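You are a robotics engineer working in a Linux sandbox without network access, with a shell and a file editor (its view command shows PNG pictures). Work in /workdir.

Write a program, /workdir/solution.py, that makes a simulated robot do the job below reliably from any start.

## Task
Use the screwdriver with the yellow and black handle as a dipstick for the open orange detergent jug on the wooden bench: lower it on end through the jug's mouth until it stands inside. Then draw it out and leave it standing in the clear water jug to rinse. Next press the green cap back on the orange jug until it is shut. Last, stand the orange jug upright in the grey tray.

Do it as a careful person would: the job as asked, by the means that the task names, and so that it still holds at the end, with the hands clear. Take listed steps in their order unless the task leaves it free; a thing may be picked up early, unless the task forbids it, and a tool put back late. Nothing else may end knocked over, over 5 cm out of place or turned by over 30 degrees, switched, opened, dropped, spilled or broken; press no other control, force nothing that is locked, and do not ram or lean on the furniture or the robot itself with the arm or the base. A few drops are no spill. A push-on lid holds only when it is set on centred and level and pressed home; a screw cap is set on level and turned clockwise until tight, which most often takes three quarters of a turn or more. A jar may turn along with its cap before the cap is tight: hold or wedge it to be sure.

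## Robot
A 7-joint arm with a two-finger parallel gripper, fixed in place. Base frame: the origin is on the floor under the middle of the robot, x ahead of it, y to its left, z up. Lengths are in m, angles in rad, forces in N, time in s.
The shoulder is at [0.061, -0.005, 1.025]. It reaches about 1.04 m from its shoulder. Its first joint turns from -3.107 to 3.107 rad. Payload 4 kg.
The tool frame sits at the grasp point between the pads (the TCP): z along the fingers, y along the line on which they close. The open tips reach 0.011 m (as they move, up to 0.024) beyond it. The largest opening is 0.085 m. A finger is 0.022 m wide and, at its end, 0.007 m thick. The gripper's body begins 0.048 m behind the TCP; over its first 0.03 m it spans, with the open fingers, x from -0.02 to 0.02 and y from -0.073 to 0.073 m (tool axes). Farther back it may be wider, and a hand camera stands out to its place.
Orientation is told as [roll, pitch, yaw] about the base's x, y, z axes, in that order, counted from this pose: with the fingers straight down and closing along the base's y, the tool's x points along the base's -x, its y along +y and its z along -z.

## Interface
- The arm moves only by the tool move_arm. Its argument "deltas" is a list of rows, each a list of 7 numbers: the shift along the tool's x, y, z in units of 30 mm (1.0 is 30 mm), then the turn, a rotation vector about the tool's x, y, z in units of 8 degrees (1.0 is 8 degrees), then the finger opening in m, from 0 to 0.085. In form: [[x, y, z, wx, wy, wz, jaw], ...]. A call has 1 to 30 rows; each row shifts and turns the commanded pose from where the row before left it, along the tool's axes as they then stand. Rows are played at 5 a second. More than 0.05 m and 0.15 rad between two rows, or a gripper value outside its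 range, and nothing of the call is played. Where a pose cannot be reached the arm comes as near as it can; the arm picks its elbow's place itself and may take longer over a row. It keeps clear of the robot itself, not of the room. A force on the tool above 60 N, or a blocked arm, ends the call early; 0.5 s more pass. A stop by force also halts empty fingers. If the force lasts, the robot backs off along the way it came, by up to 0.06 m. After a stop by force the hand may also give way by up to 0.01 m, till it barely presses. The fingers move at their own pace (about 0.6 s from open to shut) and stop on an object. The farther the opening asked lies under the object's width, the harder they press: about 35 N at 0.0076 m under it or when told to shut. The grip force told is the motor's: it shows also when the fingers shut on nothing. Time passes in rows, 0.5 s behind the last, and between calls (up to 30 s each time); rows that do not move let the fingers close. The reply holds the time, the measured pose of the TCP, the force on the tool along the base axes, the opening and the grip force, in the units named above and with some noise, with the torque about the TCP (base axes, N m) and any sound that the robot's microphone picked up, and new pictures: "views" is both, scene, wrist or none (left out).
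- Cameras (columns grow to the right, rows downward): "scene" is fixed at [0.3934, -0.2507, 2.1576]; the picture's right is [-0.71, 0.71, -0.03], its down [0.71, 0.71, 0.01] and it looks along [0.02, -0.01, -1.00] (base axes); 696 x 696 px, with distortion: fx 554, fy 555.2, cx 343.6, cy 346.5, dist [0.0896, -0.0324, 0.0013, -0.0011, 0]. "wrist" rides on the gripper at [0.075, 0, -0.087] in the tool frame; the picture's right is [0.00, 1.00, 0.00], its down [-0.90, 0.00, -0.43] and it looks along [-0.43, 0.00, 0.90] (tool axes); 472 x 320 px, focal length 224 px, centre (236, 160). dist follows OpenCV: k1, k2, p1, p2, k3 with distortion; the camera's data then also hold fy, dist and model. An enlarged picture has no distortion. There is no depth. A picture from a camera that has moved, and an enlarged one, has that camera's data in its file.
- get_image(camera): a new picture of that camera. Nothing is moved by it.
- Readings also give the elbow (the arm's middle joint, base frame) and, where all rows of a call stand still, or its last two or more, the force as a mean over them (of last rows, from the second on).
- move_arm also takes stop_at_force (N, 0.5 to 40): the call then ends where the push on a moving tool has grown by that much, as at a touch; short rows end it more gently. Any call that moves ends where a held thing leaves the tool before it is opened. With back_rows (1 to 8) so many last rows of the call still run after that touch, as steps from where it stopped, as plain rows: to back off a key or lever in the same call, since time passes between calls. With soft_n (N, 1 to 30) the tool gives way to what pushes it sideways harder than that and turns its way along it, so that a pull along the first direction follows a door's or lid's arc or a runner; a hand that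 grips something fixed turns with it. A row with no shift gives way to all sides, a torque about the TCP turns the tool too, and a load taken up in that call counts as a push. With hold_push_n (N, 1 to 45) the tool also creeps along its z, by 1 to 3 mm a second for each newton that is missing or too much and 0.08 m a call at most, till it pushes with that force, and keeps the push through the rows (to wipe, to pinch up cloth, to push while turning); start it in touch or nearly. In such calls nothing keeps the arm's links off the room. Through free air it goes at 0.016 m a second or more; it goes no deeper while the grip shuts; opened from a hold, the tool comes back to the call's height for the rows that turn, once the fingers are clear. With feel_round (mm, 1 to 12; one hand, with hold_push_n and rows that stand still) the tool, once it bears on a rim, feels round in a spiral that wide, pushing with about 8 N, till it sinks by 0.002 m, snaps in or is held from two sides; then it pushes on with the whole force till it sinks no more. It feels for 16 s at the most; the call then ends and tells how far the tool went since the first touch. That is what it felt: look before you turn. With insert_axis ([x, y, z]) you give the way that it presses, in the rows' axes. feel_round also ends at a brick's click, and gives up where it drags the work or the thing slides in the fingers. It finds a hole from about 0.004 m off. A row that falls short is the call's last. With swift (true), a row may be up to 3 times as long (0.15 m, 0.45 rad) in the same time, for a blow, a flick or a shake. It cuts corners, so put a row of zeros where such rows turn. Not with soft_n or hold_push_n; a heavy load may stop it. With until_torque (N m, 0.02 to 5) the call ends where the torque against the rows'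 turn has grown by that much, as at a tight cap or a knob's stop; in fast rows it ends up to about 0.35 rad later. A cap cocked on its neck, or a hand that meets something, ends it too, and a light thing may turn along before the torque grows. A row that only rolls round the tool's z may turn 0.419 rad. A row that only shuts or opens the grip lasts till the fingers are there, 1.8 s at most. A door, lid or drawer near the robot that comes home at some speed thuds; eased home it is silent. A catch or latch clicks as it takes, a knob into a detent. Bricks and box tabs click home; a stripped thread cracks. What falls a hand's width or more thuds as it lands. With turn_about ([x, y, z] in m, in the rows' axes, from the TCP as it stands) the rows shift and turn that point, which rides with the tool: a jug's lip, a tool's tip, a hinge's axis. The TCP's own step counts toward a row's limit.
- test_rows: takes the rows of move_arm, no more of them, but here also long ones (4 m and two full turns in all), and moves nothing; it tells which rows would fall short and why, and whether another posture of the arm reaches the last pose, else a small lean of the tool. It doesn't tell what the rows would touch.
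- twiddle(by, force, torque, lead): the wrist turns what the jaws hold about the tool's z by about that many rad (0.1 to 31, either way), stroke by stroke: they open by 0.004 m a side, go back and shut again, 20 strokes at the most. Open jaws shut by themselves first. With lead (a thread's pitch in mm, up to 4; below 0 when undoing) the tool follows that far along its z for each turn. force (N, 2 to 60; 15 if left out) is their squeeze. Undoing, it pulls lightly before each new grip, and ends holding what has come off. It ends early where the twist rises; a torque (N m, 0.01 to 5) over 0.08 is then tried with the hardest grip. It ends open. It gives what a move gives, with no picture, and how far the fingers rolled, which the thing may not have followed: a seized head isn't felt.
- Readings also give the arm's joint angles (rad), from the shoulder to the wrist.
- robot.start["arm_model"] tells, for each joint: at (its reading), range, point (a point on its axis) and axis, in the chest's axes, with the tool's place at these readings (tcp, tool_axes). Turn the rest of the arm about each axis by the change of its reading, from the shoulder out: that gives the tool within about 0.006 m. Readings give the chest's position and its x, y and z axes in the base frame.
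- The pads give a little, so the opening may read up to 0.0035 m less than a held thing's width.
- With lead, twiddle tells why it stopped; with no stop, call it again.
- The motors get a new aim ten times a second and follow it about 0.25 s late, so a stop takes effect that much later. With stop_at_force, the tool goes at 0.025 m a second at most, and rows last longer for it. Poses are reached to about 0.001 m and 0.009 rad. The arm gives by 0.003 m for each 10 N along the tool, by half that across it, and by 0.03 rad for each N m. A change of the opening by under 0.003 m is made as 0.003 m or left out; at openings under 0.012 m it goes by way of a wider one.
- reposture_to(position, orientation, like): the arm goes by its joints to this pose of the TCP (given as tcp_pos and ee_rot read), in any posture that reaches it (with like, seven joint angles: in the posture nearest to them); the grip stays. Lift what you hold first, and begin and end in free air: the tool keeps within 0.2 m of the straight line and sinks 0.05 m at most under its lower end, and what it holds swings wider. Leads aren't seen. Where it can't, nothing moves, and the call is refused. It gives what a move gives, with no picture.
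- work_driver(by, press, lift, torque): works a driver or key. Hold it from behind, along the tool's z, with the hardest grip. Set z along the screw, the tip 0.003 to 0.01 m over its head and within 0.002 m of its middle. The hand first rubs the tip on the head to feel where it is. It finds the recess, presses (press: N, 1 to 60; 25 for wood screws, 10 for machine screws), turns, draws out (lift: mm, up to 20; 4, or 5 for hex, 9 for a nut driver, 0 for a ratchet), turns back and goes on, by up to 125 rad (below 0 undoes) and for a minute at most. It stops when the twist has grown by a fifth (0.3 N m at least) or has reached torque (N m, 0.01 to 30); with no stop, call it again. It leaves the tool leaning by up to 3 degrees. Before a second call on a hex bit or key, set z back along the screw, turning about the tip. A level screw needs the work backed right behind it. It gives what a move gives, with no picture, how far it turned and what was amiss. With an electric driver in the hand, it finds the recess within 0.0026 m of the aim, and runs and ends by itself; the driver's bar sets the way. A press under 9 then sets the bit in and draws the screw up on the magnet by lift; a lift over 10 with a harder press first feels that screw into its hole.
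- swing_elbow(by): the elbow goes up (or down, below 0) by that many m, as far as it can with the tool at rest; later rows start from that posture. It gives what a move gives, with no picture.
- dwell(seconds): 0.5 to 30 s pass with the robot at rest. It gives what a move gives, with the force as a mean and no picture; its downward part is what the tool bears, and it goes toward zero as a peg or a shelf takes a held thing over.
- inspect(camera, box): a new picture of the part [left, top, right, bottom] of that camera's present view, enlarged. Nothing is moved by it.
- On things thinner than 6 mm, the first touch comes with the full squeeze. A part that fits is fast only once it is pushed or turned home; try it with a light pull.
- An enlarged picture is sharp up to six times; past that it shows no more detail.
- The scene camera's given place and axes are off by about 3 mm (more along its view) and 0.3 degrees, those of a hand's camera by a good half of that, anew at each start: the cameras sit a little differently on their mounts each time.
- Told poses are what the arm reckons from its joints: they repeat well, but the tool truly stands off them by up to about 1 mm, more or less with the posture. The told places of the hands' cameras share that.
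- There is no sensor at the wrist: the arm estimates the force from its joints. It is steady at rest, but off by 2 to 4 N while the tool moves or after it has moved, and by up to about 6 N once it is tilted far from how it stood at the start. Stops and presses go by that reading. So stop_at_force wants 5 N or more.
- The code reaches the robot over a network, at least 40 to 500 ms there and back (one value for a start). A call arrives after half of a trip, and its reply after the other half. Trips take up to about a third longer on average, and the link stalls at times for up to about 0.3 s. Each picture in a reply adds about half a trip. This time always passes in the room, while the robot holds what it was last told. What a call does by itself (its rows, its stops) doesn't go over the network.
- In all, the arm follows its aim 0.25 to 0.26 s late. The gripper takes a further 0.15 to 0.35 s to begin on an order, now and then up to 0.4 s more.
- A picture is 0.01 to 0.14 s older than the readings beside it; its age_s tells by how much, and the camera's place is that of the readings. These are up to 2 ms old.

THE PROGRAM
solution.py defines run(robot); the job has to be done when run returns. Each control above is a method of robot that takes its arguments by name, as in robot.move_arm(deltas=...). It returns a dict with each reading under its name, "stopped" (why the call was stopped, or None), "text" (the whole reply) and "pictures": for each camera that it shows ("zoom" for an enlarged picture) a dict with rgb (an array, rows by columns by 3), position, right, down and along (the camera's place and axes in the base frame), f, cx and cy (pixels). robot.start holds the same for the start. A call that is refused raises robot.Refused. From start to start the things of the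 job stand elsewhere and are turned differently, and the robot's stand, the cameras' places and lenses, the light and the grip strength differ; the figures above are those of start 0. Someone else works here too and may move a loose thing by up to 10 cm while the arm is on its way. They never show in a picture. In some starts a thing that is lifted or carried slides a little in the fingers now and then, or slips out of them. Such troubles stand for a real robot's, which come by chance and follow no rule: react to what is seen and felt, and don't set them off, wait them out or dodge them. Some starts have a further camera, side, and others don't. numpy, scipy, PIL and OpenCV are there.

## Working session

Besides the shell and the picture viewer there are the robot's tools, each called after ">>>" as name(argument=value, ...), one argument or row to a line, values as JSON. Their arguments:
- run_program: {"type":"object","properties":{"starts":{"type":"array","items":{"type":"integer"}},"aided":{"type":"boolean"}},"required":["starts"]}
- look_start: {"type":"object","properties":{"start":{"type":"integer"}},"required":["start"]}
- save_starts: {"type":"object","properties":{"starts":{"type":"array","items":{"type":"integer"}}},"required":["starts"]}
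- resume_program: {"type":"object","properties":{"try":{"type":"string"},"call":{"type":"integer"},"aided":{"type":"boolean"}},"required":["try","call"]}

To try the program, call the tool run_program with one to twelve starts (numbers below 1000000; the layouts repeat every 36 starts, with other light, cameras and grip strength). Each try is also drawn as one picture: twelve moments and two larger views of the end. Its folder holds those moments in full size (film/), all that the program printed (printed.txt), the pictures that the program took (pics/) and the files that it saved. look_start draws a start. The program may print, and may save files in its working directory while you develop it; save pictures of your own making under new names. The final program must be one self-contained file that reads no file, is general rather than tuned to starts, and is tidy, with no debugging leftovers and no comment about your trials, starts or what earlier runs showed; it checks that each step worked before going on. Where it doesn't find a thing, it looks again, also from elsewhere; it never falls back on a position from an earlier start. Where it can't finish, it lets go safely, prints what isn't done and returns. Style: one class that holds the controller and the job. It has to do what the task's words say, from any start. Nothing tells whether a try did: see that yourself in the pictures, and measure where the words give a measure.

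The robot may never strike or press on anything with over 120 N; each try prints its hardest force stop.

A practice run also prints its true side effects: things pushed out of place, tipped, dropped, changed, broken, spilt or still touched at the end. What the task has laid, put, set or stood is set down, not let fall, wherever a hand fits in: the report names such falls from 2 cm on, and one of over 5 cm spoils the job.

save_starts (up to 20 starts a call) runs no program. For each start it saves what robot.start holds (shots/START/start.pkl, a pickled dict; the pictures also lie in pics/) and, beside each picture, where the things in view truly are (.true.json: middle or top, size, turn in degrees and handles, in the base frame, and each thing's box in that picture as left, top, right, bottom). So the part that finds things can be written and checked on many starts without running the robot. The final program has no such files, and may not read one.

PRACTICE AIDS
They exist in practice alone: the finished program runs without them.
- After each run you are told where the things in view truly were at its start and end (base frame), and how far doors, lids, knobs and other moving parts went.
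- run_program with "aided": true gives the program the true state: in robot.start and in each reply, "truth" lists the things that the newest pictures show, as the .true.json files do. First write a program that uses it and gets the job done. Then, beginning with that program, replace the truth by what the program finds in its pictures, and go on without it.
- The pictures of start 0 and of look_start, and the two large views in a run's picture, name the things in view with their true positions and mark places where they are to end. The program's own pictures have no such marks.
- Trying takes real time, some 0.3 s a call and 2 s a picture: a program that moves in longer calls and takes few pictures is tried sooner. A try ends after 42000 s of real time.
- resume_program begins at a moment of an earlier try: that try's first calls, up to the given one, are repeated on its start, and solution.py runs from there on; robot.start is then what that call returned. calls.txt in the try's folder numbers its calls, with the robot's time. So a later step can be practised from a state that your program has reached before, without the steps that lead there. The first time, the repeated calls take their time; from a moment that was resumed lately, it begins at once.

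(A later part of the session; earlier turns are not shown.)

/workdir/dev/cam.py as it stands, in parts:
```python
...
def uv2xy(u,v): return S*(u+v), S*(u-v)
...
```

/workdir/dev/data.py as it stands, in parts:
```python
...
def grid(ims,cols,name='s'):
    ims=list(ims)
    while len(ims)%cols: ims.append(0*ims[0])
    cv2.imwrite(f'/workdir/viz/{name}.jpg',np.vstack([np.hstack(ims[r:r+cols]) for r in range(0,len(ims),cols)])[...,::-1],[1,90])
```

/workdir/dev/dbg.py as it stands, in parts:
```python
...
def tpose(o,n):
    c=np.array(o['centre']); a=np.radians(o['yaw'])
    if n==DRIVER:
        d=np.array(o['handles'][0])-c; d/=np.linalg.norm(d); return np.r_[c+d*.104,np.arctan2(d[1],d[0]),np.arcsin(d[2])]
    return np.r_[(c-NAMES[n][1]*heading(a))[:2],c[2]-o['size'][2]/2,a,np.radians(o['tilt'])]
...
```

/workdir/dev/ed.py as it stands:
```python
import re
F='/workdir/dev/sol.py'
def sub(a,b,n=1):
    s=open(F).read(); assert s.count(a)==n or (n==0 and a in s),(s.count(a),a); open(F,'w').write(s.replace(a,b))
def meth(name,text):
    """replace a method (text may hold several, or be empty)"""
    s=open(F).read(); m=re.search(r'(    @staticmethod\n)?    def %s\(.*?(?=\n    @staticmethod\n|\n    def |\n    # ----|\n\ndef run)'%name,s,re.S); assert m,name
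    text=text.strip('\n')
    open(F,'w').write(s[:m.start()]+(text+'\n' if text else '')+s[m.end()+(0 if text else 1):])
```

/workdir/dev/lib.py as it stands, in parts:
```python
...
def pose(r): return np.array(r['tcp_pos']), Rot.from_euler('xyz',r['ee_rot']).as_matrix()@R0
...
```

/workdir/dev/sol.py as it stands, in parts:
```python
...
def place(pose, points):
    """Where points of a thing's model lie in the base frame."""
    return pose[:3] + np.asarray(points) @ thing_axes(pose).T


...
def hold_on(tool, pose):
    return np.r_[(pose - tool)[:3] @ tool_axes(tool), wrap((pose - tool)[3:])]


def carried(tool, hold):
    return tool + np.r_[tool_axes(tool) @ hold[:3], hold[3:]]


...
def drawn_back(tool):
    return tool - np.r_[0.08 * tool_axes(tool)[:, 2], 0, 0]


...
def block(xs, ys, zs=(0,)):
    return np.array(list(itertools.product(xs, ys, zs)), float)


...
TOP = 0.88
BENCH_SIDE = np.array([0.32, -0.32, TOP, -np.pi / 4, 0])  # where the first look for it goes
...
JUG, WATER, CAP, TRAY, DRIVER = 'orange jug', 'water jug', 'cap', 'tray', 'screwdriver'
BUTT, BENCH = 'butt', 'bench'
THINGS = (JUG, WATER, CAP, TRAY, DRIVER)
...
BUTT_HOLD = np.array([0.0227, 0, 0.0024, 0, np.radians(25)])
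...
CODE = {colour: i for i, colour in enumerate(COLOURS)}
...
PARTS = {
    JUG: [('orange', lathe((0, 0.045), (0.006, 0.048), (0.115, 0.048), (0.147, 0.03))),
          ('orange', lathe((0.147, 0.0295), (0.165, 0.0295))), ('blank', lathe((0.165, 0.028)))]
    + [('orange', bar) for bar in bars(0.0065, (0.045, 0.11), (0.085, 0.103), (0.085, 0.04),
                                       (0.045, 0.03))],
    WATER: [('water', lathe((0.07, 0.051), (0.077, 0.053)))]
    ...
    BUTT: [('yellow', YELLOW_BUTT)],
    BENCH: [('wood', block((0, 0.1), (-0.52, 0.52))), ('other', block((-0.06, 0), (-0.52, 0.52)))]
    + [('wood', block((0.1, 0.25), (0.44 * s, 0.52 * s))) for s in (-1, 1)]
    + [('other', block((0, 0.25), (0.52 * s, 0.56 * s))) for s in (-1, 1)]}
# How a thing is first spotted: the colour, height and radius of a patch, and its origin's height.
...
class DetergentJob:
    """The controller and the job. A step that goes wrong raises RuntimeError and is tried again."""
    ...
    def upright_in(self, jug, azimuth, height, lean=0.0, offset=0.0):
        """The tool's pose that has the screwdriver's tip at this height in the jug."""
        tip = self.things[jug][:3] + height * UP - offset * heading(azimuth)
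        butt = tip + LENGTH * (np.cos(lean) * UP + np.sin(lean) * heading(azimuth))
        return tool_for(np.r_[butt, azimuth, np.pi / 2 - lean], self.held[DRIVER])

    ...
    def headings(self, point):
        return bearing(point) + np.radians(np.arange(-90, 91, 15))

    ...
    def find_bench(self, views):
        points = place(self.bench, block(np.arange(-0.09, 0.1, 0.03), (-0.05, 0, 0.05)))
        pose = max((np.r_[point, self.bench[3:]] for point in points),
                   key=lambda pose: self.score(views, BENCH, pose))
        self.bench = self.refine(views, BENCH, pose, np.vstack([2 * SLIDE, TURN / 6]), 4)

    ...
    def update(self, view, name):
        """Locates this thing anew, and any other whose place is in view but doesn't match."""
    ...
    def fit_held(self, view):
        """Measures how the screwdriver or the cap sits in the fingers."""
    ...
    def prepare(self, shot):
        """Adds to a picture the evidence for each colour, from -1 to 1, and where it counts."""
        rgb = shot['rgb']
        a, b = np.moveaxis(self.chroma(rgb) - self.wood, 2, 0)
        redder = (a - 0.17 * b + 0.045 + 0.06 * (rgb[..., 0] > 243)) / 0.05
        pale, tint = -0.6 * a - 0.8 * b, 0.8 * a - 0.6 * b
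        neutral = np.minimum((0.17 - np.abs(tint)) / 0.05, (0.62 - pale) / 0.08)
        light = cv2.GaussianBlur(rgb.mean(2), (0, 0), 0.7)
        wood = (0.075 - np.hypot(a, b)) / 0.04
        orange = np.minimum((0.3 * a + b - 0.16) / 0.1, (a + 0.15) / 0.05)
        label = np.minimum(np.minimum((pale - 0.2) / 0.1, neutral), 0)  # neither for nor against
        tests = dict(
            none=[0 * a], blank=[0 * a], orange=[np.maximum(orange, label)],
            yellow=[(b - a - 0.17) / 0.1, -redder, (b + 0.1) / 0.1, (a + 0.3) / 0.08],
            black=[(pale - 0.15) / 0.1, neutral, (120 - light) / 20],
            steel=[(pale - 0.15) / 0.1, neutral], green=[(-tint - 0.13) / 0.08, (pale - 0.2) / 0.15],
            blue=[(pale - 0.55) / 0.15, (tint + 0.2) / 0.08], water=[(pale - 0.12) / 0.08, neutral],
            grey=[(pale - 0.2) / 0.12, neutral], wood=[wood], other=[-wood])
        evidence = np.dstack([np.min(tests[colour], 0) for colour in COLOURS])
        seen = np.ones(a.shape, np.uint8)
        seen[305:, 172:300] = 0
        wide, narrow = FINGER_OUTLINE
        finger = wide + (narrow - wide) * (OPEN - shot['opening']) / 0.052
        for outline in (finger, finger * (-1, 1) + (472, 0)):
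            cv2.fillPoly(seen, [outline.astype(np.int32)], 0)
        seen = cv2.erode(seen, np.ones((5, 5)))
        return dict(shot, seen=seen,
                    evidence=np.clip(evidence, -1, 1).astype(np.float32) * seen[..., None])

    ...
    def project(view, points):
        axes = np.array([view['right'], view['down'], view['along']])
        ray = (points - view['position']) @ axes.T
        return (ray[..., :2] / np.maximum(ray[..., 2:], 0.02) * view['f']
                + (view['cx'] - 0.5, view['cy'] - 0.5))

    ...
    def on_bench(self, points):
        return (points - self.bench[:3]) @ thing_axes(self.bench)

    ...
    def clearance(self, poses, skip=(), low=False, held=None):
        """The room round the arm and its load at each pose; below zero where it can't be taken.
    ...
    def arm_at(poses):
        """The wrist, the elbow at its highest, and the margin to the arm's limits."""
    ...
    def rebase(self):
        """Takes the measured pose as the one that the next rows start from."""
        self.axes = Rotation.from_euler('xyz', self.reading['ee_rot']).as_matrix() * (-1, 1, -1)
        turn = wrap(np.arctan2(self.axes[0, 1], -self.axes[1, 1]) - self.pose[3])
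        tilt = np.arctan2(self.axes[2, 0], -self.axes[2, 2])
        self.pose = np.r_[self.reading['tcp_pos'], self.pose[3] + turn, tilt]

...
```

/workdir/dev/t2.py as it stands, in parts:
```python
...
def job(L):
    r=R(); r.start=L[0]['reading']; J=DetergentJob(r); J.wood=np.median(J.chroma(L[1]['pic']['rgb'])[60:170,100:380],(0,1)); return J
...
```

```bash
cd /workdir; cat runs/010_start16/log.txt | cut -c1-220 | sed -n 1,140p; ls runs/010_start16
```

```text
0 CLEAR ['standing the screwdriver in the orange jug', 'standing the screwdriver in the water jug', 'pressing the cap shut', 'standing the orange jug in the tray']
1  grip 0.085 0.0853 0.0
6  mv survey/travel [ 0.495 -0.114  1.267 -0.785  0.52 ] 1 err [0 0 0] [-0.5, -0.3, -0.1] 0.0853 
7 PIC 0 survey
10  mv survey/travel [ 0.305 -0.305  1.267 -0.785  0.52 ] 1 err [ 1 -1  0] [0.4, 0.0, 0.1] 0.0853 
11 PIC 1 survey
14  mv survey/travel [ 0.114 -0.495  1.267 -0.785  0.52 ] 1 err [-1  0  1] [-0.6, -0.7, -0.2] 0.0853 
14 PIC 2 survey
14   loc orange jug True [ 0.33  -0.406  0.88   0.89   0.   ] moved None err [0 2 1] -1
14   loc water jug True [ 0.077 -0.698  0.88   5.401  0.   ] moved None err [17 20  0] -22
14   loc cap True [ 0.471 -0.304  0.88   0.     0.   ] moved None
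14   loc tray True [ 0.714 -0.066  0.88   2.297  0.   ] moved None err [0 3 0] 180
14   loc screwdriver True [ 0.198 -0.402  0.895  2.124  0.   ] moved None err [-2  1  0] 0
20  mv dip/stand_driver_in/take_driver/pick_up_driver/look_down_at/travel [ 0.23  -0.473  1.045 -0.673  0.45 ] 1 err [-1  0  0] [-0.3, -0.8, 0.2] 0.0853 
21 PIC 3 dip/stand_driver_in/take_driver/pick_up_driver/look_down_at
21   loc screwdriver True [ 0.198 -0.4    0.895  2.121  0.   ] moved [1 2 0] err [-1  3  0] -1
22  grip 0.065 0.0653 0.0
25  mv dip/stand_driver_in/take_driver/pick_up_driver/approach/travel [ 0.21  -0.419  0.964 -1.021  0.7  ] 1 err [ 0 -1  0] [0.0, 0.3, -0.6] 0.0653 
26 PIC 4 dip/stand_driver_in/take_driver/pick_up_driver/approach
26   loc screwdriver True [ 0.199 -0.4    0.895  2.113  0.   ] moved [1 0 0] err [0 3 0] -1
29  mv dip/stand_driver_in/take_driver/pick_up_driver/lower [ 0.211 -0.419  0.904 -1.021  0.7  ] 1 err [1 0 0] [0.8, 0.0, -0.5] 0.0653 
31  grip 0 0.0335 36.1
32  mv dip/stand_driver_in/take_driver/pick_up_driver [ 0.211 -0.419  0.934 -1.021  0.7  ] 1 err [0 0 0] [0.6, 0.6, -1.7] 0.0335 
34  mv dip/stand_driver_in/take_driver/pick_up_driver/travel [ 0.185 -0.566  0.934 -1.047  0.7  ] 1 err [ 1  0 -1] [0.4, 0.9, -2.7] 0.0335 
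39  mv dip/stand_driver_in/take_driver/pick_up_driver/set_down [ 0.185 -0.566  0.889 -1.047  0.7  ] 1 err [ 1  1 15] [0.7, 1.2, 0.0] 0.0335 TOUCH
40  grip 0.065 0.0655 0.0
41  mv dip/stand_driver_in/take_driver/pick_up_driver [ 0.186 -0.565  0.964 -1.04   0.703] 1 err [-1  0  0] [0.7, 0.4, -0.4] 0.0655 
43  mv dip/stand_driver_in/take_driver/pick_up_driver/look_down_at/travel [ 0.219 -0.608  1.045 -1.314  0.45 ] 1 err [-1 -1  1] [0.1, -1.6, -0.6] 0.0655 
46 PIC 5 dip/stand_driver_in/take_driver/pick_up_driver/look_down_at
46   loc screwdriver True [ 0.175 -0.544  0.895  2.087  0.   ] moved [0 1 0] err [-1  4  0] 0
47  grip 0.065 0.0655 0.0
53  mv dip/stand_driver_in/take_driver/pick_up_driver/approach/travel [ 0.184 -0.561  0.967 -4.196 -0.436] 1 err [-1  1  0] [-0.2, -0.2, -1.2] 0.0655 
56 PIC 6 dip/stand_driver_in/take_driver/pick_up_driver/approach
56   loc screwdriver True [ 0.177 -0.545  0.895  2.091  0.   ] moved [ 3 -1  0] err [2 3 0] 0
59  mv dip/stand_driver_in/take_driver/pick_up_driver/lower [ 0.187 -0.562  0.907 -4.196 -0.436] 1 err [0 1 1] [0.1, 0.5, 0.8] 0.0655 
62  grip 0 0.0335 35.0
63  mv dip/stand_driver_in/take_driver/pick_up_driver [ 0.187 -0.562  0.967 -4.196 -0.436] 1 err [1 1 1] [0.2, 0.3, -1.2] 0.0335 
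64 PIC 7 dip/stand_driver_in/take_driver
64   held screwdriver [20  2  4] 25.0 0.5 err [1 1 0] tip [ 8  5 -1]
74  mv dip/stand_driver_in/look_aslant_at/travel [ 0.43  -0.283  1.139 -2.256  0.45 ] 2 err [ 1  0 -1] [0.6, -1.3, -1.9] 0.0335 
74 PIC 8 dip/stand_driver_in/look_aslant_at
74   held screwdriver [21  2  0] 26.1 51.9 err [1 2 3] tip [-8  4  0]
74   loc orange jug True [ 0.33  -0.408  0.88   0.909  0.   ] moved [ 0 -2  0] err [0 0 1] 0
79  mv dip/stand_driver_in/travel [ 0.331 -0.398  1.263 -1.514  1.116] 2 err [0 0 1] [1.5, 3.1, -2.0] 0.0335 
79 PIC 9 dip/stand_driver_in
79   held screwdriver [21  1 -1] 26.8 90.7 err [1 6 3] tip [-6 -3  3]
80  mv dip/stand_driver_in/settle [ 0.33  -0.399  1.262 -1.518  1.103] 1 err [0 0 0] [0.5, 2.7, -1.1] 0.0335 
82  mv dip/stand_driver_in/settle [ 0.33  -0.399  1.262 -1.518  1.103] 1 err [ 0 -1 -1] [0.5, 1.8, -1.6] 0.0335 
87  mv dip/stand_driver_in/lower [ 0.33  -0.399  1.162 -1.518  1.103] 1 err [ 0  0 -2] [0.8, 1.6, -2.4] 0.0335 
90  mv dip/stand_driver_in/lower [ 0.33  -0.41   1.095 -1.518  0.972] 1 err [ 0  1 -1] [0.9, 0.7, -0.7] 0.0335 
94  mv dip/stand_driver_in/set_down [ 0.33  -0.41   1.06  -1.518  0.972] 1 err [ 1  0 19] [0.6, 2.1, -0.3] 0.0335 TOUCH
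95  grip 0.065 0.0655 0.1
96  mv dip/stand_driver_in [ 0.328 -0.345  1.124 -1.516  0.97 ] 1 err [0 1 0] [0.9, 0.9, -1.9] 0.0655 
97 PIC 10 dip/stand_driver_in
97   loc screwdriver True [ 0.33  -0.425  1.092 -1.52   1.414] moved [-1 -3 -5] err [ 0  1 -1] 14
99  mv rinse/stand_driver_in/take_driver/draw_driver_from/approach/travel [ 0.325 -0.344  1.12  -1.516  0.977] 1 err [ 0 -1  0] [-0.1, 1.6, -1.5] 0.0655 
100 PIC 11 rinse/stand_driver_in/take_driver/draw_driver_from/approach
100   loc screwdriver True [ 0.33  -0.425  1.092 -1.522  1.412] moved [0 0 0] err [ 0  2 -1] 14
104  mv rinse/stand_driver_in/take_driver/draw_driver_from/lower [ 0.329 -0.41   1.075 -1.516  0.977] 1 err [0 0 0] [1.9, 1.8, -0.1] 0.0655 
105  grip 0 0.0335 34.9
108  mv rinse/stand_driver_in/take_driver/draw_driver_from/lower [ 0.329 -0.396  1.096 -1.516  1.136] 1 err [0 0 0] [1.8, 3.8, -2.6] 0.0335 
116  mv rinse/stand_driver_in/take_driver/draw_driver_from/lower [ 0.329 -0.396  1.261 -1.516  1.136] 1 err [ 0 -1 -1] [-0.7, 1.6, -2.1] 0.0335 
117 PIC 12 rinse/stand_driver_in/take_driver
117   held screwdriver [22  2 -5] 40.5 105.6 err [-1  7  1] tip [ -4 -53   9]
121  mv rinse/stand_driver_in/look_aslant_at/travel [ 0.113 -0.567  1.139 -1.803  0.45 ] 1 err [0 0 0] [0.5, 0.5, -2.1] 0.0335 
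122 PIC 13 rinse/stand_driver_in/look_aslant_at
122   held screwdriver [21  2 -3] 40.9 66.6 err [2 5 3] tip [-21 -43 -29]
122   loc water jug True [ 0.071 -0.709  0.88   5.595  0.   ] moved [ -7 -11   0] err [10  9  0] -10
122 TROUBLE Trouble: no pose of the arm has room
122 CLEAR ['standing the screwdriver in the water jug', 'pressing the cap shut', 'standing the orange jug in the tray']
131  mv survey/travel [ 0.53  -0.069  1.267 -0.78   0.52 ] 1 err [ 3 -1 -1] [0.0, -0.3, -1.3] 0.0335 
132  mv survey/travel/settle [ 0.53  -0.069  1.267 -0.78   0.52 ] 1 err [ 2 -2 -1] [-0.1, -0.3, -1.2] 0.0335 
134  mv survey/travel/settle [ 0.53  -0.069  1.267 -0.78   0.52 ] 1 err [0 0 0] [1.0, -1.2, -0.9] 0.0335 
135 PIC 14 survey
138  mv survey/travel [ 0.34  -0.261  1.267 -0.78   0.52 ] 1 err [-1  0  1] [0.1, 0.4, -1.6] 0.0335 
139 PIC 15 survey
142  mv survey/travel [ 0.15  -0.453  1.267 -0.78   0.52 ] 1 err [-1  0  1] [0.5, -0.5, -0.5] 0.0335 
143 PIC 16 survey
143   loc orange jug True [ 0.329 -0.406  0.88   0.894  0.   ] moved [0 2 0] err [-1  2  1] -1
143   loc water jug True [ 0.067 -0.709  0.88   5.599  0.   ] moved [-4  0  0] err [6 9 0] -10
143   loc cap True [ 0.471 -0.304  0.88   0.     0.   ] moved [ 0 -1  0]
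143   loc tray True [ 0.713 -0.066  0.88   2.323  0.   ] moved [-1  0  0] err [-1  3  0] -179
150  mv rinse/stand_driver_in/look_aslant_at/travel [ 0.105 -0.577  1.139 -1.817  0.45 ] 1 err [0 0 0] [0.0, 0.8, -2.4] 0.0335 
153 PIC 17 rinse/stand_driver_in/look_aslant_at
153   held screwdriver [20  1 -2] 40.1 66.2 err [1 6 3] tip [-17 -42 -29]
153   loc water jug True [ 0.066 -0.713  0.88   5.674  0.   ] moved [-1 -4  0] err [6 6 0] -6
153 TROUBLE Trouble: no pose of the arm has room
153 CLEAR ['standing the screwdriver in the water jug', 'pressing the cap shut', 'standing the orange jug in the tray']
162  mv survey/travel [ 0.53  -0.069  1.267 -0.78   0.52 ] 1 err [1 1 0] [0.7, 1.1, -2.1] 0.0335 
162 PIC 18 survey
166  mv survey/travel [ 0.34  -0.261  1.267 -0.78   0.52 ] 1 err [-1  1  0] [1.3, 0.3, -2.4] 0.0333 
167 PIC 19 survey
170  mv survey/travel [ 0.15  -0.453  1.267 -0.78   0.52 ] 1 err [-1  0 -1] [0.6, 1.2, -0.8] 0.0333 
171 PIC 20 survey
171   loc orange jug True [ 0.329 -0.406  0.88   0.924  0.   ] moved [-1 -1  0] err [-1  2  1] 1
171   loc water jug True [ 0.063 -0.714  0.88   5.67   0.   ] moved [-3 -1  0] err [2 5 0] -6
171   loc cap True [ 0.471 -0.304  0.88   0.     0.   ] moved [0 0 0]
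171   loc tray True [ 0.714 -0.066  0.88   2.304  0.   ] moved [0 0 0] err [0 3 0] -180
178  mv rinse/stand_driver_in/look_aslant_at/travel [ 0.103 -0.582  1.139 -1.822  0.45 ] 1 err [0 0 0] [-0.2, 0.2, -1.9] 0.0333 
181 PIC 21 rinse/stand_driver_in/look_aslant_at
181   held screwdriver [21  1 -3] 38.3 64.4 err [1 5 4] tip [-15 -35 -23]
181   loc water jug True [ 0.067 -0.712  0.88   5.67   0.   ] moved [4 1 0] err [6 6 0] -6
181 TROUBLE Trouble: no pose of the arm has room
181 CLEAR ['standing the screwdriver in the water jug', 'pressing the cap shut', 'standing the orange jug in the tray']
189  mv survey/travel [ 0.53  -0.069  1.267 -0.78   0.52 ] 1 err [ 2 -2  2] [-1.1, 0.0, -1.0] 0.0333 
190 PIC 22 survey
194  mv survey/travel [ 0.34  -0.261  1.267 -0.78   0.52 ] 1 err [-1  0  1] [0.3, 1.4, -1.9] 0.0333 
195 PIC 23 survey
198  mv survey/travel [ 0.15  -0.453  1.267 -0.78   0.52 ] 1 err [ 0 -2  0] [0.0, -0.3, -2.1] 0.0333 
199 PIC 24 survey
199   loc orange jug True [ 0.329 -0.406  0.88   0.894  0.   ] moved [0 0 0] err [-1  2  1] -1
199   loc water jug True [ 0.064 -0.714  0.88   5.67   0.   ] moved [-3 -2  0] err [3 4 0] -6
199   loc cap True [ 0.471 -0.304  0.88   0.     0.   ] moved [0 0 0]
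199   loc tray True [ 0.714 -0.066  0.88   2.312  0.   ] moved [0 0 0] err [0 3 0] -180
205  mv rinse/stand_driver_in/look_aslant_at/travel [ 0.103 -0.582  1.139 -1.821  0.45 ] 1 err [ 0  0 -1] [-0.6, 1.4, -1.7] 0.0333 
208 PIC 25 rinse/stand_driver_in/look_aslant_at
208   held screwdriver [21  1 -3] 39.4 64.9 err [1 6 3] tip [-13 -38 -26]
208   loc water jug True [ 0.066 -0.714  0.88   5.693  0.   ] moved [2 0 0] err [5 5 0] -5
208 TROUBLE Trouble: no pose of the arm has room
208 CLEAR ['standing the screwdriver in the water jug', 'pressing the cap shut', 'standing the orange jug in the tray']
217  mv survey/travel [ 0.53  -0.069  1.267 -0.78   0.52 ] 1 err [ 1  0 -1] [-0.8, 0.6, -2.9] 0.0333 
218 PIC 26 survey
222  mv survey/travel [ 0.34  -0.261  1.267 -0.78   0.52 ] 1 err [-1  1  0] [0.5, 0.7, -1.7] 0.0333 
223 PIC 27 survey
226  mv survey/travel [ 0.15  -0.453  1.267 -0.78   0.52 ] 1 err [0 0 0] [0.0, 0.2, -0.8] 0.0333 
227 PIC 28 survey
227   loc orange jug True [ 0.329 -0.406  0.88   0.894  0.   ] moved [0 0 0] err [-1  2  1] -1
227   loc water jug True [ 0.062 -0.715  0.88   5.693  0.   ] moved [-4 -1  0] err [1 4 0] -5
227   loc cap True [ 0.471 -0.304  0.88   0.     0.   ] moved [0 1 0]
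227   loc tray True [ 0.714 -0.066  0.88   2.312  0.   ] moved [0 1 0] err [0 3 0] -180
234  mv rinse/stand_driver_in/look_aslant_at/travel [ 0.102 -0.583  1.139 -1.823  0.45 ] 1 err [ 0 -1  0] [-0.6, -0.1, -1.6] 0.0333 
236 PIC 29 rinse/stand_driver_in/look_aslant_at
236   held screwdriver [21  1 -4] 38.7 64.7 err [2 5 4] tip [-14 -34 -22]
236   loc water jug True [ 0.063 -0.715  0.88   5.723  0.   ] moved [1 0 0] err [3 3 0] -3
236 TROUBLE Trouble: no pose of the arm has room
236 CLEAR ['standing the screwdriver in the water jug', 'pressing the cap shut', 'standing the orange jug in the tray']
245  mv survey/travel [ 0.53  -0.069  1.267 -0.78   0.52 ] 1 err [0 1 1] [-1.1, 0.5, 0.1] 0.0333 
246 PIC 30 survey
250  mv survey/travel [ 0.34  -0.261  1.267 -0.78   0.52 ] 1 err [-1  0  0] [-0.3, 0.2, -0.9] 0.0328 
250 PIC 31 survey
calls.txt
film
film.png
log.pkl
log.txt
pics
printed.txt
solution.py
```

```bash
cd /workdir; cat dev/t3.py dev/data.py dev/t4.py dev/t2.py; ls runs/010_start16/pics | head -5
```

```text
from t2 import *
from data import grid
def overlay(J,v,items):
    im=v['rgb'].copy()
    for n,p,col in items:
        for c,pts in PARTS[n]: cv2.polylines(im,[(cv2.convexHull(J.project(v,place(p,pts)).astype(np.float32))*16).astype(np.int32)],True,col,1,cv2.LINE_AA,4)
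    return im
def emap(v,*cs): return np.clip(128+127*np.dstack([v['evidence'][...,CODE[c]] for c in cs]),0,255).astype(np.uint8)
if __name__=='__main__':
  ims=[]
  for k,L in runs('008','009').items():
    if k.split('start')[1] not in('4','6','10','12'): continue
    J=job(L); V=[view(J,e) for e in L[:3]]; J.find_bench(V); items=[]
    for n in THINGS:
        f=fits(J,V,n); J.things[n]=f[0][1]
        if n in(TRAY,DRIVER,WATER): g=[x for x in f[1:] if apart(x[1],f[0][1])>.03][:2]; print(k,n,[(round(q,2),round(p[4],1)) for q,p in f]); items+=[(n,p,(255,0,0)) for q,p in g if q>.3]
    ims+=[overlay(J,v,items) for v in V]+[emap(V[1],'yellow','black','grey')]
  grid(ims,4)
import pickle,glob,numpy as np,cv2
def runs(*ids):
    out={}
    for r in ids:
        for f in sorted(glob.glob(f'/workdir/runs/{r}_*/log.pkl'),key=lambda f:int(f.split('start')[1].split('/')[0])):
            out[f.split('/')[-2]]=pickle.load(open(f,'rb'))
    return out
def grid(ims,cols,name='s'):
    ims=list(ims)
    while len(ims)%cols: ims.append(0*ims[0])
    cv2.imwrite(f'/workdir/viz/{name}.jpg',np.vstack([np.hstack(ims[r:r+cols]) for r in range(0,len(ims),cols)])[...,::-1],[1,90])
from t2 import *
res={}
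TG={'water':WATER,'jug':JUG,'jug2':JUG,'driver':DRIVER,'pre':DRIVER,'reloc_pre':DRIVER,'cap':CAP,'cap_pre':CAP,'tray':TRAY,'jug_side':JUG,'water_side':WATER,'cap_side':JUG,'jug_high':JUG,'water_high':WATER,'left':DRIVER,'rinsing':DRIVER,'cap_on':CAP,'jug_pre':CAP,'jug_carry':TRAY,'jug3':CAP,'done':CAP}
def dtruth(o):
    c=np.array(o['centre']); a=np.array(o['handles'][0])-c; a/=np.linalg.norm(a); return np.r_[c+a*.104,np.arctan2(a[1],a[0]),np.arcsin(a[2])]
for k,L in runs(sys.argv[1]).items():
    J=job(L); J.find_bench([view(J,e) for e in L[:3]]); T={}
    for e in L[::-1]: T.update(e['T'])
    for e in L[3:]:
        T.update(e['T']); tag=e['tag']; n=TG.get(tag)
        if not n: continue
        J.things={m:tpose(T,m) for m in THINGS}; J.things[CAP][2]=T['detergent jug cap']['foot_top_z'][0]; d=dtruth(T['flat screwdriver'])
        if d[4]>1: J.things[DRIVER]=d
        J.held={}; J.reading=e['reading']; J.rebase()
        if tag[-4:] in('side','high'): J.held={CAP:hold_on(J.pose,np.r_[J.pose[:3]-.024*UP,J.pose[3],0])} if tag=='cap_side' else {DRIVER:BUTT_HOLD}
        if tag=='jug_carry':
            if T['detergent jug']['foot_top_z'][0]<.9: J.held={CAP:hold_on(J.pose,np.r_[J.pose[:3]-.024*UP,J.pose[3],0])}
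            else: J.held={m:hold_on(J.pose,J.things[m]) for m in(CAP,JUG)}
        v=view(J,e); before={m:p.copy() for m,p in J.things.items()}; t0=time.time()
        try: J.fit_held(v)
        except RuntimeError as x: print(k,tag,x)
        if tag[-4:]=='high':
            q=[J.match(J.unhidden([v],n,p),n,p,PATCH[n][0]) for p in [before[n]]+[before[n]+np.r_[.04*heading(J.pose[3]+a),0,0] for a in (0,1.57,3.14)]]
            res.setdefault(tag,[]).append(np.array(q)*10); continue
        ok=J.update(v,n); dt=time.time()-t0
        for m in THINGS:
            if apart(before[m],J.things[m])>.015 or abs(before[m][2]-J.things[m][2])>.01: print(k,tag,'JUMP',m,(J.things[m]-before[m])*1000)
        if not ok: print(k,tag,'not found'); continue
        f=fits(J,[v],n); rest=[q for q,p in f if apart(p,before[n])>.03]; p=J.things[n]; dd=(p-before[n])[:3]*1000; H=np.array([heading(J.pose[3]),heading(J.pose[3]+np.pi/2),UP])
        m=BUTT if n==DRIVER and p[4]>1 else n
        res.setdefault(tag,[]).append(np.r_[H@dd,err(n,p,before[n])[2],10*(J.match([v],m,p) if m==BUTT else J.fit([v],n,p)[0]),10*max(rest+[-.5]),dt])
for tag,r in res.items():
    r=np.array(r)
    if r.shape[1]==4: print(tag,r.T); continue
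    print(tag.ljust(10),'mean',r.mean(0)[:4],'std',r.std(0)[:4],'q',np.sort(r[:,4])[:3],'false %.1f'%r[:,5].max(),'t %.1f'%r[:,6].mean())
from fake import *
from data import runs
np.set_printoptions(precision=1)
def job(L):
    r=R(); r.start=L[0]['reading']; J=DetergentJob(r); J.wood=np.median(J.chroma(L[1]['pic']['rgb'])[60:170,100:380],(0,1)); return J
def view(J,e):
    J.reading=e['reading']; J.rebase()
    return J.prepare(dict(e['pic'],opening=e['reading']['grip_width'],held={n:carried(J.pose,h) for n,h in J.held.items()}))
def err(n,p,t):
    d=p-t; return np.r_[d[:2]*1000,0 if n==CAP else np.degrees(wrap(2*d[3])/2 if n==TRAY else wrap(d[3]))].round().astype(int)
def fits(J,V,n):
    f=[J.fit(V,n,p) for p in J.search(V,n)+(J.search(V,CAP,SEAT) if n==CAP else [])]
    if n==DRIVER: f+=J.standing_fits(V)
    return sorted(f,key=lambda f:-f[0])
if __name__=='__main__':
  for k,L in runs('008','009').items():
    t0=time.time(); J=job(L); V=[view(J,e) for e in L[:3]]; J.find_bench(V); T={}
    for e in L[::-1]: T.update(e['T'])
    T.update(L[3]['T']); print(k,end=' ')
    for n in THINGS:
        f=fits(J,V,n); t=tpose(T,n); rest=[q for q,p in f if apart(p,t)>.03]; J.things[n]=f[0][1]
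        print('|',n[:3],'%.2f'%f[0][0],err(n,f[0][1],t),'%.2f'%rest[0] if rest else '',end=' ')
    print('%.0fs'%(time.time()-t0))
000_scene.json
000_scene.png
000_wrist.json
000_wrist.png
004_wrist.json
```

```bash
cd /workdir/dev; cat > rp.py <<'E'
"""replay helpers for logs written by dbg.py"""
import sys,glob,pickle,copy,time,numpy as np,cv2,sol
from sol import *
from data import grid
np.set_printoptions(precision=3,suppress=True,linewidth=220)
class R: Refused=KeyError
def load(run): return pickle.load(open(glob.glob(f'/workdir/runs/{run}/log.pkl')[0],'rb'))
def runs(pat): return sorted((f.split('/')[-2] for f in glob.glob(f'/workdir/runs/{pat}*/log.pkl')),key=lambda k:(k[:3],int(k.split('start')[1])))
def at(L,i):
    e=L[i]; r=R(); r.start=e['reading']; J=DetergentJob(r)
    for k,v in copy.deepcopy(e['state']).items(): setattr(J,k,v)
    if J.wood is None: J.wood=next(x['state']['wood'] for x in L if x['state']['wood'] is not None)
    return J,J.prepare(e['shot']),e['T']
def overlay(J,v,items,im=None):
    im=(v['rgb'] if im is None else im).copy()
    for n,p,col in items:
        for c,pts in PARTS[n]: cv2.polylines(im,[(cv2.convexHull(J.project(v,place(p,pts)).astype(np.float32))*16).astype(np.int32)],True,col,1,cv2.LINE_AA,4)
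    return im
def emap(v,*cs): return np.clip(128+127*np.dstack([v['evidence'][...,CODE[c]] for c in cs]),0,255).astype(np.uint8)
def mm(x): return (np.array(x)*1000).round().astype(int)
def label(im,t):
    im=np.ascontiguousarray(im); cv2.putText(im,t,(4,14),0,.45,(0,0,0),3); cv2.putText(im,t,(4,14),0,.45,(255,255,255),1); return im
if __name__=='__main__':  # rp.py COLS run:i,j,k ...  (belief red, truth green)
    ims=[]
    for a in sys.argv[2:]:
        run,ids=a.split(':'); L=load(run)
        for i in map(int,ids.split(',')):
            J,v,T=at(L,i); S=L[min(i+1,len(L)-1)]['state']
            ims.append(label(overlay(J,v,[(n,p,(255,0,0)) for n,p in {**J.things,**v['held']}.items()]),f'{run} {i} '+L[i]['tag'][-40:]))
    grid(ims,int(sys.argv[1]))
E
cat > q.py <<'E'
from rp import *
L=load('010_start16'); ims=[]
for i in (9,12,13):
    J,v,T=at(L,i); J.fit_held(v); p=carried(J.pose,J.held[DRIVER])
    ims+=[v['rgb'],overlay(J,v,[(DRIVER,p,(255,0,0)),(DRIVER,T[DRIVER],(0,255,0))]),emap(v,'yellow','black','steel')]
    print(hold_on(J.pose,T[DRIVER]),J.held)
grid(ims,3)
E
timeout 100 python q.py
```

```text
[ 0.021  0.002  0.005 -0.843  0.409] {'screwdriver': array([ 0.021,  0.001, -0.001,  0.004,  0.468])}
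[ 0.024  0.001  0.003 -1.163  0.398] {'screwdriver': array([ 0.022,  0.002, -0.005,  0.   ,  0.707])}
[ 0.025  0.003  0.002 -0.085  0.419] {'screwdriver': array([ 0.021,  0.002, -0.003,  0.   ,  0.713])}
```

View /workdir/viz/s.jpg

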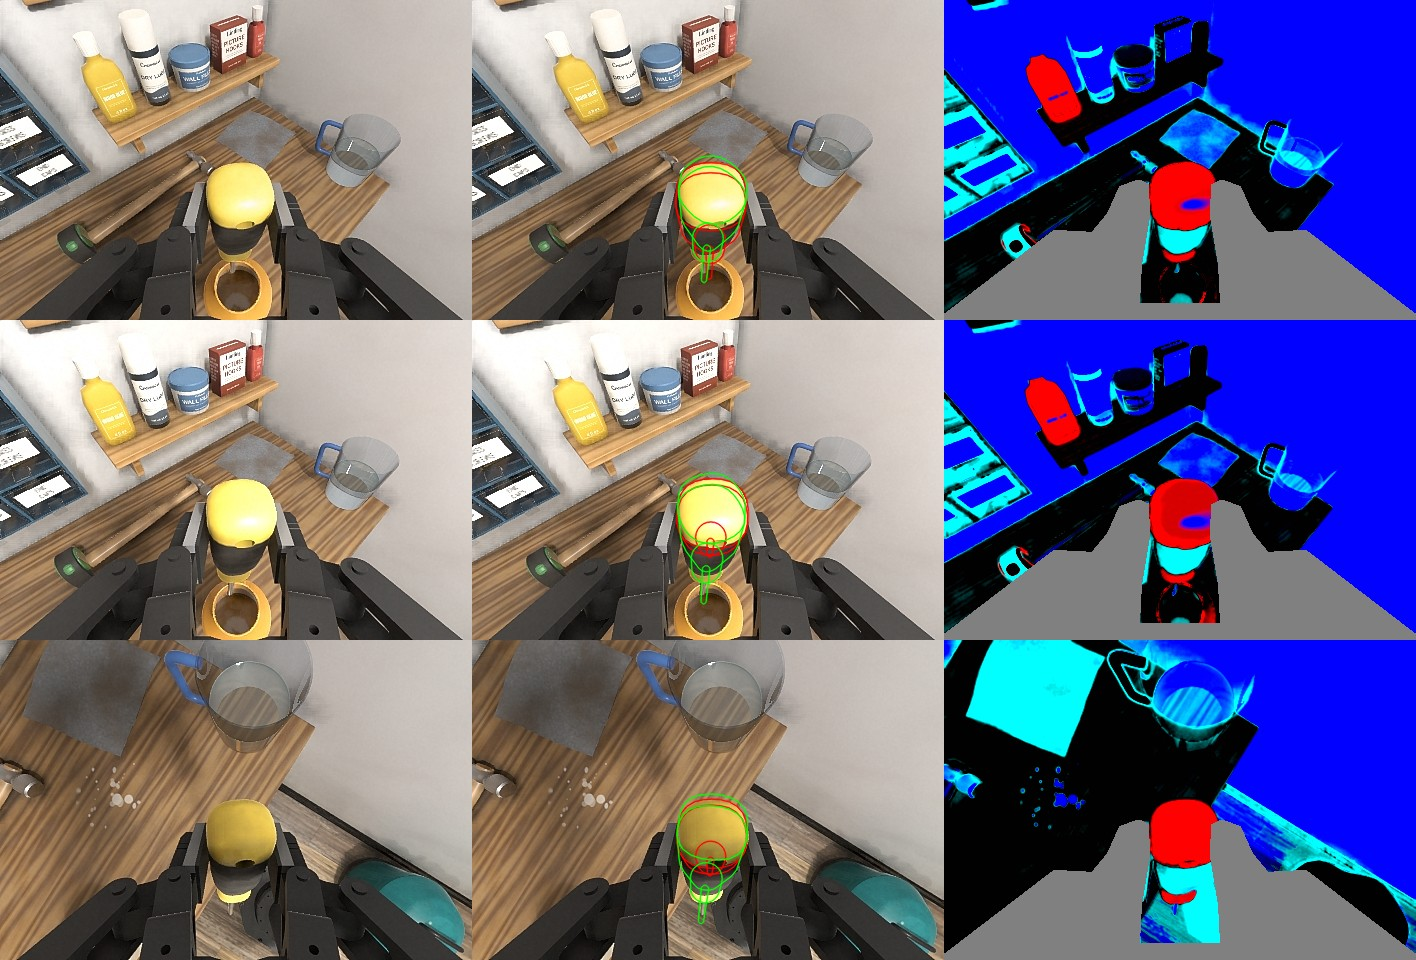

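```bash
cd /workdir/dev; cat > q.py <<'E'
from rp import *
L=load('010_start16')
J,v,T=at(L,13); J.fit_held(v); J.update(v,WATER)
print(J.bench,J.on_bench(J.things[WATER][:3]))
for ang in (25,33,41,50,10):
  J.held[DRIVER][4]=np.radians(ang); jug=WATER; out=[]
  for azimuth in J.headings(J.things[jug]):
    rest = J.upright_in(jug, azimuth, FLOOR, LEAN[jug], TIP_OFFSET)
    P=np.array([J.upright_in(jug, azimuth, RIM[jug] + 0.025),J.upright_in(jug, azimuth, 0.09), rest, drawn_back(rest)])
    out.append(np.r_[mm(J.clearance(P,[jug],True)),mm(J.arm_at(P)[2])])
  print(ang); print(np.array(out).T)
E
timeout 100 python q.py
```

```text
[ 0.355 -0.277  0.88  -0.78   0.   ] [ 0.102 -0.507  0.   ]
25
[[-168 -103   43   44   44   42   39   29   17   -4  -78 -147 -206]
 [-136  -69   44   44   44   42   39   29   17   -4  -78 -147 -206]
 [-102  -57   -5   -6   -4    1    7    4    3   -3  -51  -97 -135]
 [-138  -80   52   52   52   51   48   33   17   -3  -67 -126 -177]
 [-118  -53   13   75  127  162  175  163  129   77   15  -51 -116]
 [ -86  -19   51  117  173  211  225  212  175  119   53  -16  -84]
 [ -52   -7   39   80  114  137  145  138  116   82   41   -4  -50]
 [ -88  -30   28   82  127  157  169  158  129   85   31  -27  -85]]
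33
[[-179 -119  -59   44   44   44   41   30   16   -4  -73 -138 -193]
 [-144  -81   44   44   44   44   41   30   16   -4  -73 -138 -193]
 [-107  -69   -5   -6   -4    1    6    3    1   -3  -43  -82 -114]
 [-143  -95   33   44   44   44   41   28   14   -3  -57 -107 -150]
 [-129  -69   -9   47   94  125  136  126   95   49   -7  -67 -127]
 [ -94  -31   32   92  142  176  189  177  144   95   35  -28  -91]
 [ -57  -19   19   53   80   98  105   99   82   55   21  -16  -54]
 [ -93  -45    3   47   83  107  116  108   85   50    6  -42  -90]]
41
[[-189 -135  -82   44   44   44   43   29   16   -3  -79 -133 -187]
 [-151  -94   43   44   44   44   43   29   16   -3  -67 -126 -177]
 [-111  -81  -52  -17  -15   -9    1    2    0   -2  -34  -78 -108]
 [-148 -110  -73   24   25   27   29   23   10   -3  -70 -107 -145]
 [-139  -85  -32   18   58   85   95   86   60   20  -29  -83 -137]
 [-101  -44   13   65  109  138  149  139  111   68   15  -41  -98]
 [ -61  -31   -2   23   44   58   62   58   46   26    0  -28  -58]
 [ -98  -60  -23   11   38   55   62   56   39   13  -20  -57  -95]]
50
[[-199 -153 -108  -67   44   44   42   29   14  -65 -106 -151 -197]
 [-157 -109  -61   44   44   44   42   29   14   -3  -58 -110 -155]
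 [-115  -96  -77  -61  -32  -24  -12   -3   -2  -59  -75  -93 -113]
 [-153 -128 -103  -81  -64  -53    9  -52  -63  -79 -101 -125 -151]
 [-149 -103  -58  -17   17   39   47   40   18  -15  -56 -101 -147]
 [-107  -59  -11   33   69   93  102   94   71   35   -8  -56 -105]
 [ -65  -46  -27  -11    3   11   14   12    4   -9  -25  -43  -63]
 [-103  -78  -53  -31  -14   -3    1   -2  -13  -29  -51  -75 -101]]
10
[[-146  -74   40   44   40   37   34   28   16   -4  -83 -157 -220]
 [-121   33   40   44   40   37   34   28   16   -4  -83 -157 -220]
 [ -94   -3   -5   -6   -4   -1    4    4    4   -3  -63 -118 -165]
 [-128  -56   64   65   64   60   53   39   21   -4  -82 -154 -216]
 [ -96  -24   50  120  180  222  228  223  182  122   52  -21  -93]
 [ -71    3   79  153  218  202  185  201  219  156   82    6  -68]
 [ -44   13   70  124  169  200  211  201  171  127   73   15  -41]
 [ -78   -6   68  139  201  222  206  221  203  142   71   -3  -75]]
```

```bash
cd /workdir/dev; cat > q.py <<'E'
from rp import *
import json
print(json.load(open('off.json'))['16'])
L=load('010_start16'); ims=[]
B=L[5]['state']['bench']
for i in (0,1,2):
    J,v,T=at(L,i); ims+=[overlay(J,v,[(BENCH,B,(255,0,0))]),emap(v,'wood','wood','wood')]
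grid(ims,2)
E
timeout 100 python q.py
```

```text
[0.01, -0.012]
```

View /workdir/viz/s.jpg

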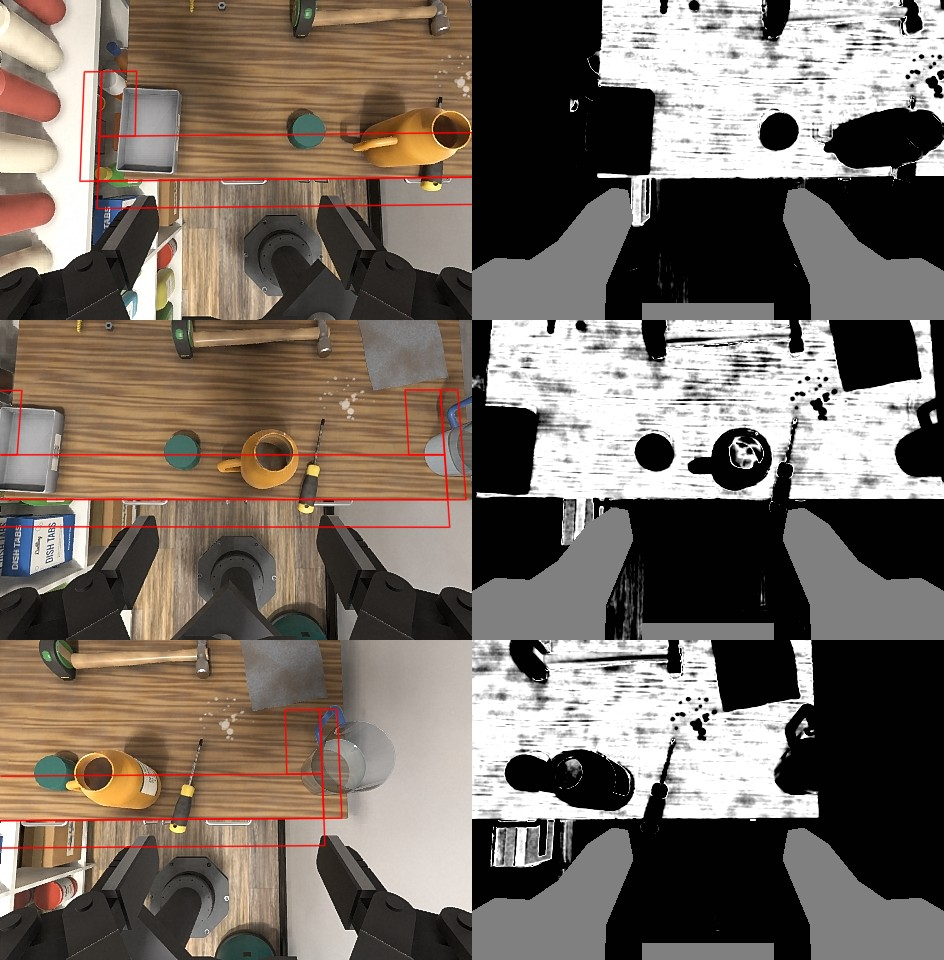

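```bash
cd /workdir/dev; cat > conv.py <<'E'
"""convert the logs of runs 008/009 to the new format (state from truth)"""
from t2 import *
import pickle,os
def dtruth(o):
    c=np.array(o['centre']); a=np.array(o['handles'][0])-c; a/=np.linalg.norm(a); return np.r_[c+a*.104,np.arctan2(a[1],a[0]),np.arcsin(a[2])]
for k,L in runs('008','009').items():
    J=job(L); T={}; out=[]; i=k.split('start')[1]; u,v=off[i]
    for e in L[::-1]: T.update(e['T'])
    for e in L:
        T.update(e['T']); J.reading=e['reading']; J.rebase()
        P={m:tpose(T,m) for m in THINGS}; P[CAP][2]=T['detergent jug cap']['foot_top_z'][0]; P[JUG][2]=T['detergent jug']['foot_top_z'][0]; P[DRIVER]=dtruth(T['flat screwdriver'])
        w=e['reading']['grip_width']; held={}
        if abs(w-.0335)<.004: held={DRIVER:BUTT_HOLD.copy()}
        elif .068<w<.076: held={CAP:hold_on(J.pose,np.r_[P[CAP][:3],J.pose[3],0])}
        if CAP in held and P[JUG][2]>.89: held[JUG]=hold_on(J.pose,P[JUG])
        th={m:p.copy() for m,p in P.items()}
        if th[DRIVER][4]<1: th[DRIVER][4]=0
        out.append(dict(tag=e['tag'],shot=dict(e['pic'],opening=w,held={n:carried(J.pose,h) for n,h in held.items()}),T=P,reading=e['reading'],
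          state=dict(pose=J.pose.copy(),things=th,held=held,bench=np.r_[cam.uv2xy(u,.457+v),TOP,-np.pi/4,0],wood=J.wood,mount=np.zeros(3))))
    d='/workdir/runs/old'+k[1:]; os.makedirs(d,exist_ok=True); pickle.dump(out,open(d+'/log.pkl','wb'))
E
timeout 300 python conv.py; ls ../runs | grep old | head -3
cat > q.py <<'E'
from rp import *
import json,cam
off=json.load(open('off.json'))
for k in runs('old')+runs('01'):
    L=load(k); V=[at(L,i)[1] for i in range(3)]; J=at(L,0)[0]; J.bench=BENCH_SIDE; t=time.time(); J.find_bench(V)
    u,v=off[str(int(k.split('start')[1])%36)]; print(k,mm(J.on_bench(np.r_[cam.uv2xy(u,.457+v),TOP]))[:2],'%.1f'%np.degrees(J.bench[3]+np.pi/4),'%.1fs'%(time.time()-t),end=' | ')
E
timeout 250 python q.py; echo; python - <<'E'
from ed import *
sub("""    BENCH: [('wood', block((0, 0.1), (-0.52, 0.52))), ('other', block((-0.06, 0), (-0.52, 0.52)))]
    + [('wood', block((0.1, 0.25), (0.44 * s, 0.52 * s))) for s in (-1, 1)]
    + [('other', block((0, 0.25), (0.52 * s, 0.56 * s))) for s in (-1, 1)]}""",
"""    BENCH: [('wood', block((0, 0.33), (-0.52, 0.52))), ('other', block((-0.06, 0), (-0.52, 0.52)))]
    + [('other', block((0, 0.33), (0.52 * s, 0.56 * s))) for s in (-1, 1)]}""")
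sub("wood = (0.075 - np.hypot(a, b)) / 0.04","wood = np.maximum(0.085 - np.hypot(a, b), 0) / 0.03")
E
timeout 250 python q.py
```

```text
old08_start1
old08_start2
old08_start3
old08_start1 [-6 -3] 0.3 0.1s | old08_start2 [ 2 -6] 0.1 0.1s | old08_start3 [-7 -5] 0.3 0.1s | old08_start4 [  2 -15] 0.3 0.1s | old08_start5 [-4 -1] 0.0 0.2s | old08_start6 [-1  1] 0.1 0.2s | old09_start7 [-6 -9] 0.1 0.1s | old09_start8 [ 2 -6] -0.1 0.1s | old09_start9 [-6 -3] 0.0 0.2s | old09_start10 [ 5 -3] 0.0 0.2s | old09_start11 [ -4 -12] 0.0 0.1s | old09_start12 [ 3 -4] 0.1 0.2s | old09_start13 [-7  4] 0.0 0.1s | old09_start14 [ -7 -10] 0.3 0.1s | 010_start15 [-3  0] 0.3 0.2s | 010_start16 [ -2 -46] 0.3 0.1s | 
old08_start1 [-3 -3] -0.3 0.2s | old08_start2 [ 3 -5] 0.1 0.1s | old08_start3 [-5 -6] -0.3 0.2s | old08_start4 [  3 -16] 0.1 0.2s | old08_start5 [-4  5] -0.0 0.2s | old08_start6 [-1 -8] 0.1 0.2s | old09_start7 [ -6 -12] 0.1 0.2s | old09_start8 [ 2 -6] 0.0 0.2s | old09_start9 [-6  0] -0.3 0.2s | old09_start10 [ 5 -3] 0.0 0.2s | old09_start11 [ 0 -8] 0.1 0.2s | old09_start12 [ 2 -2] -0.1 0.2s | old09_start13 [-7  7] 0.0 0.2s | old09_start14 [-5 -8] -0.9 0.2s | 010_start15 [-3 -2] 0.0 0.1s | 010_start16 [-3  6] -0.1 0.2s | 
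```

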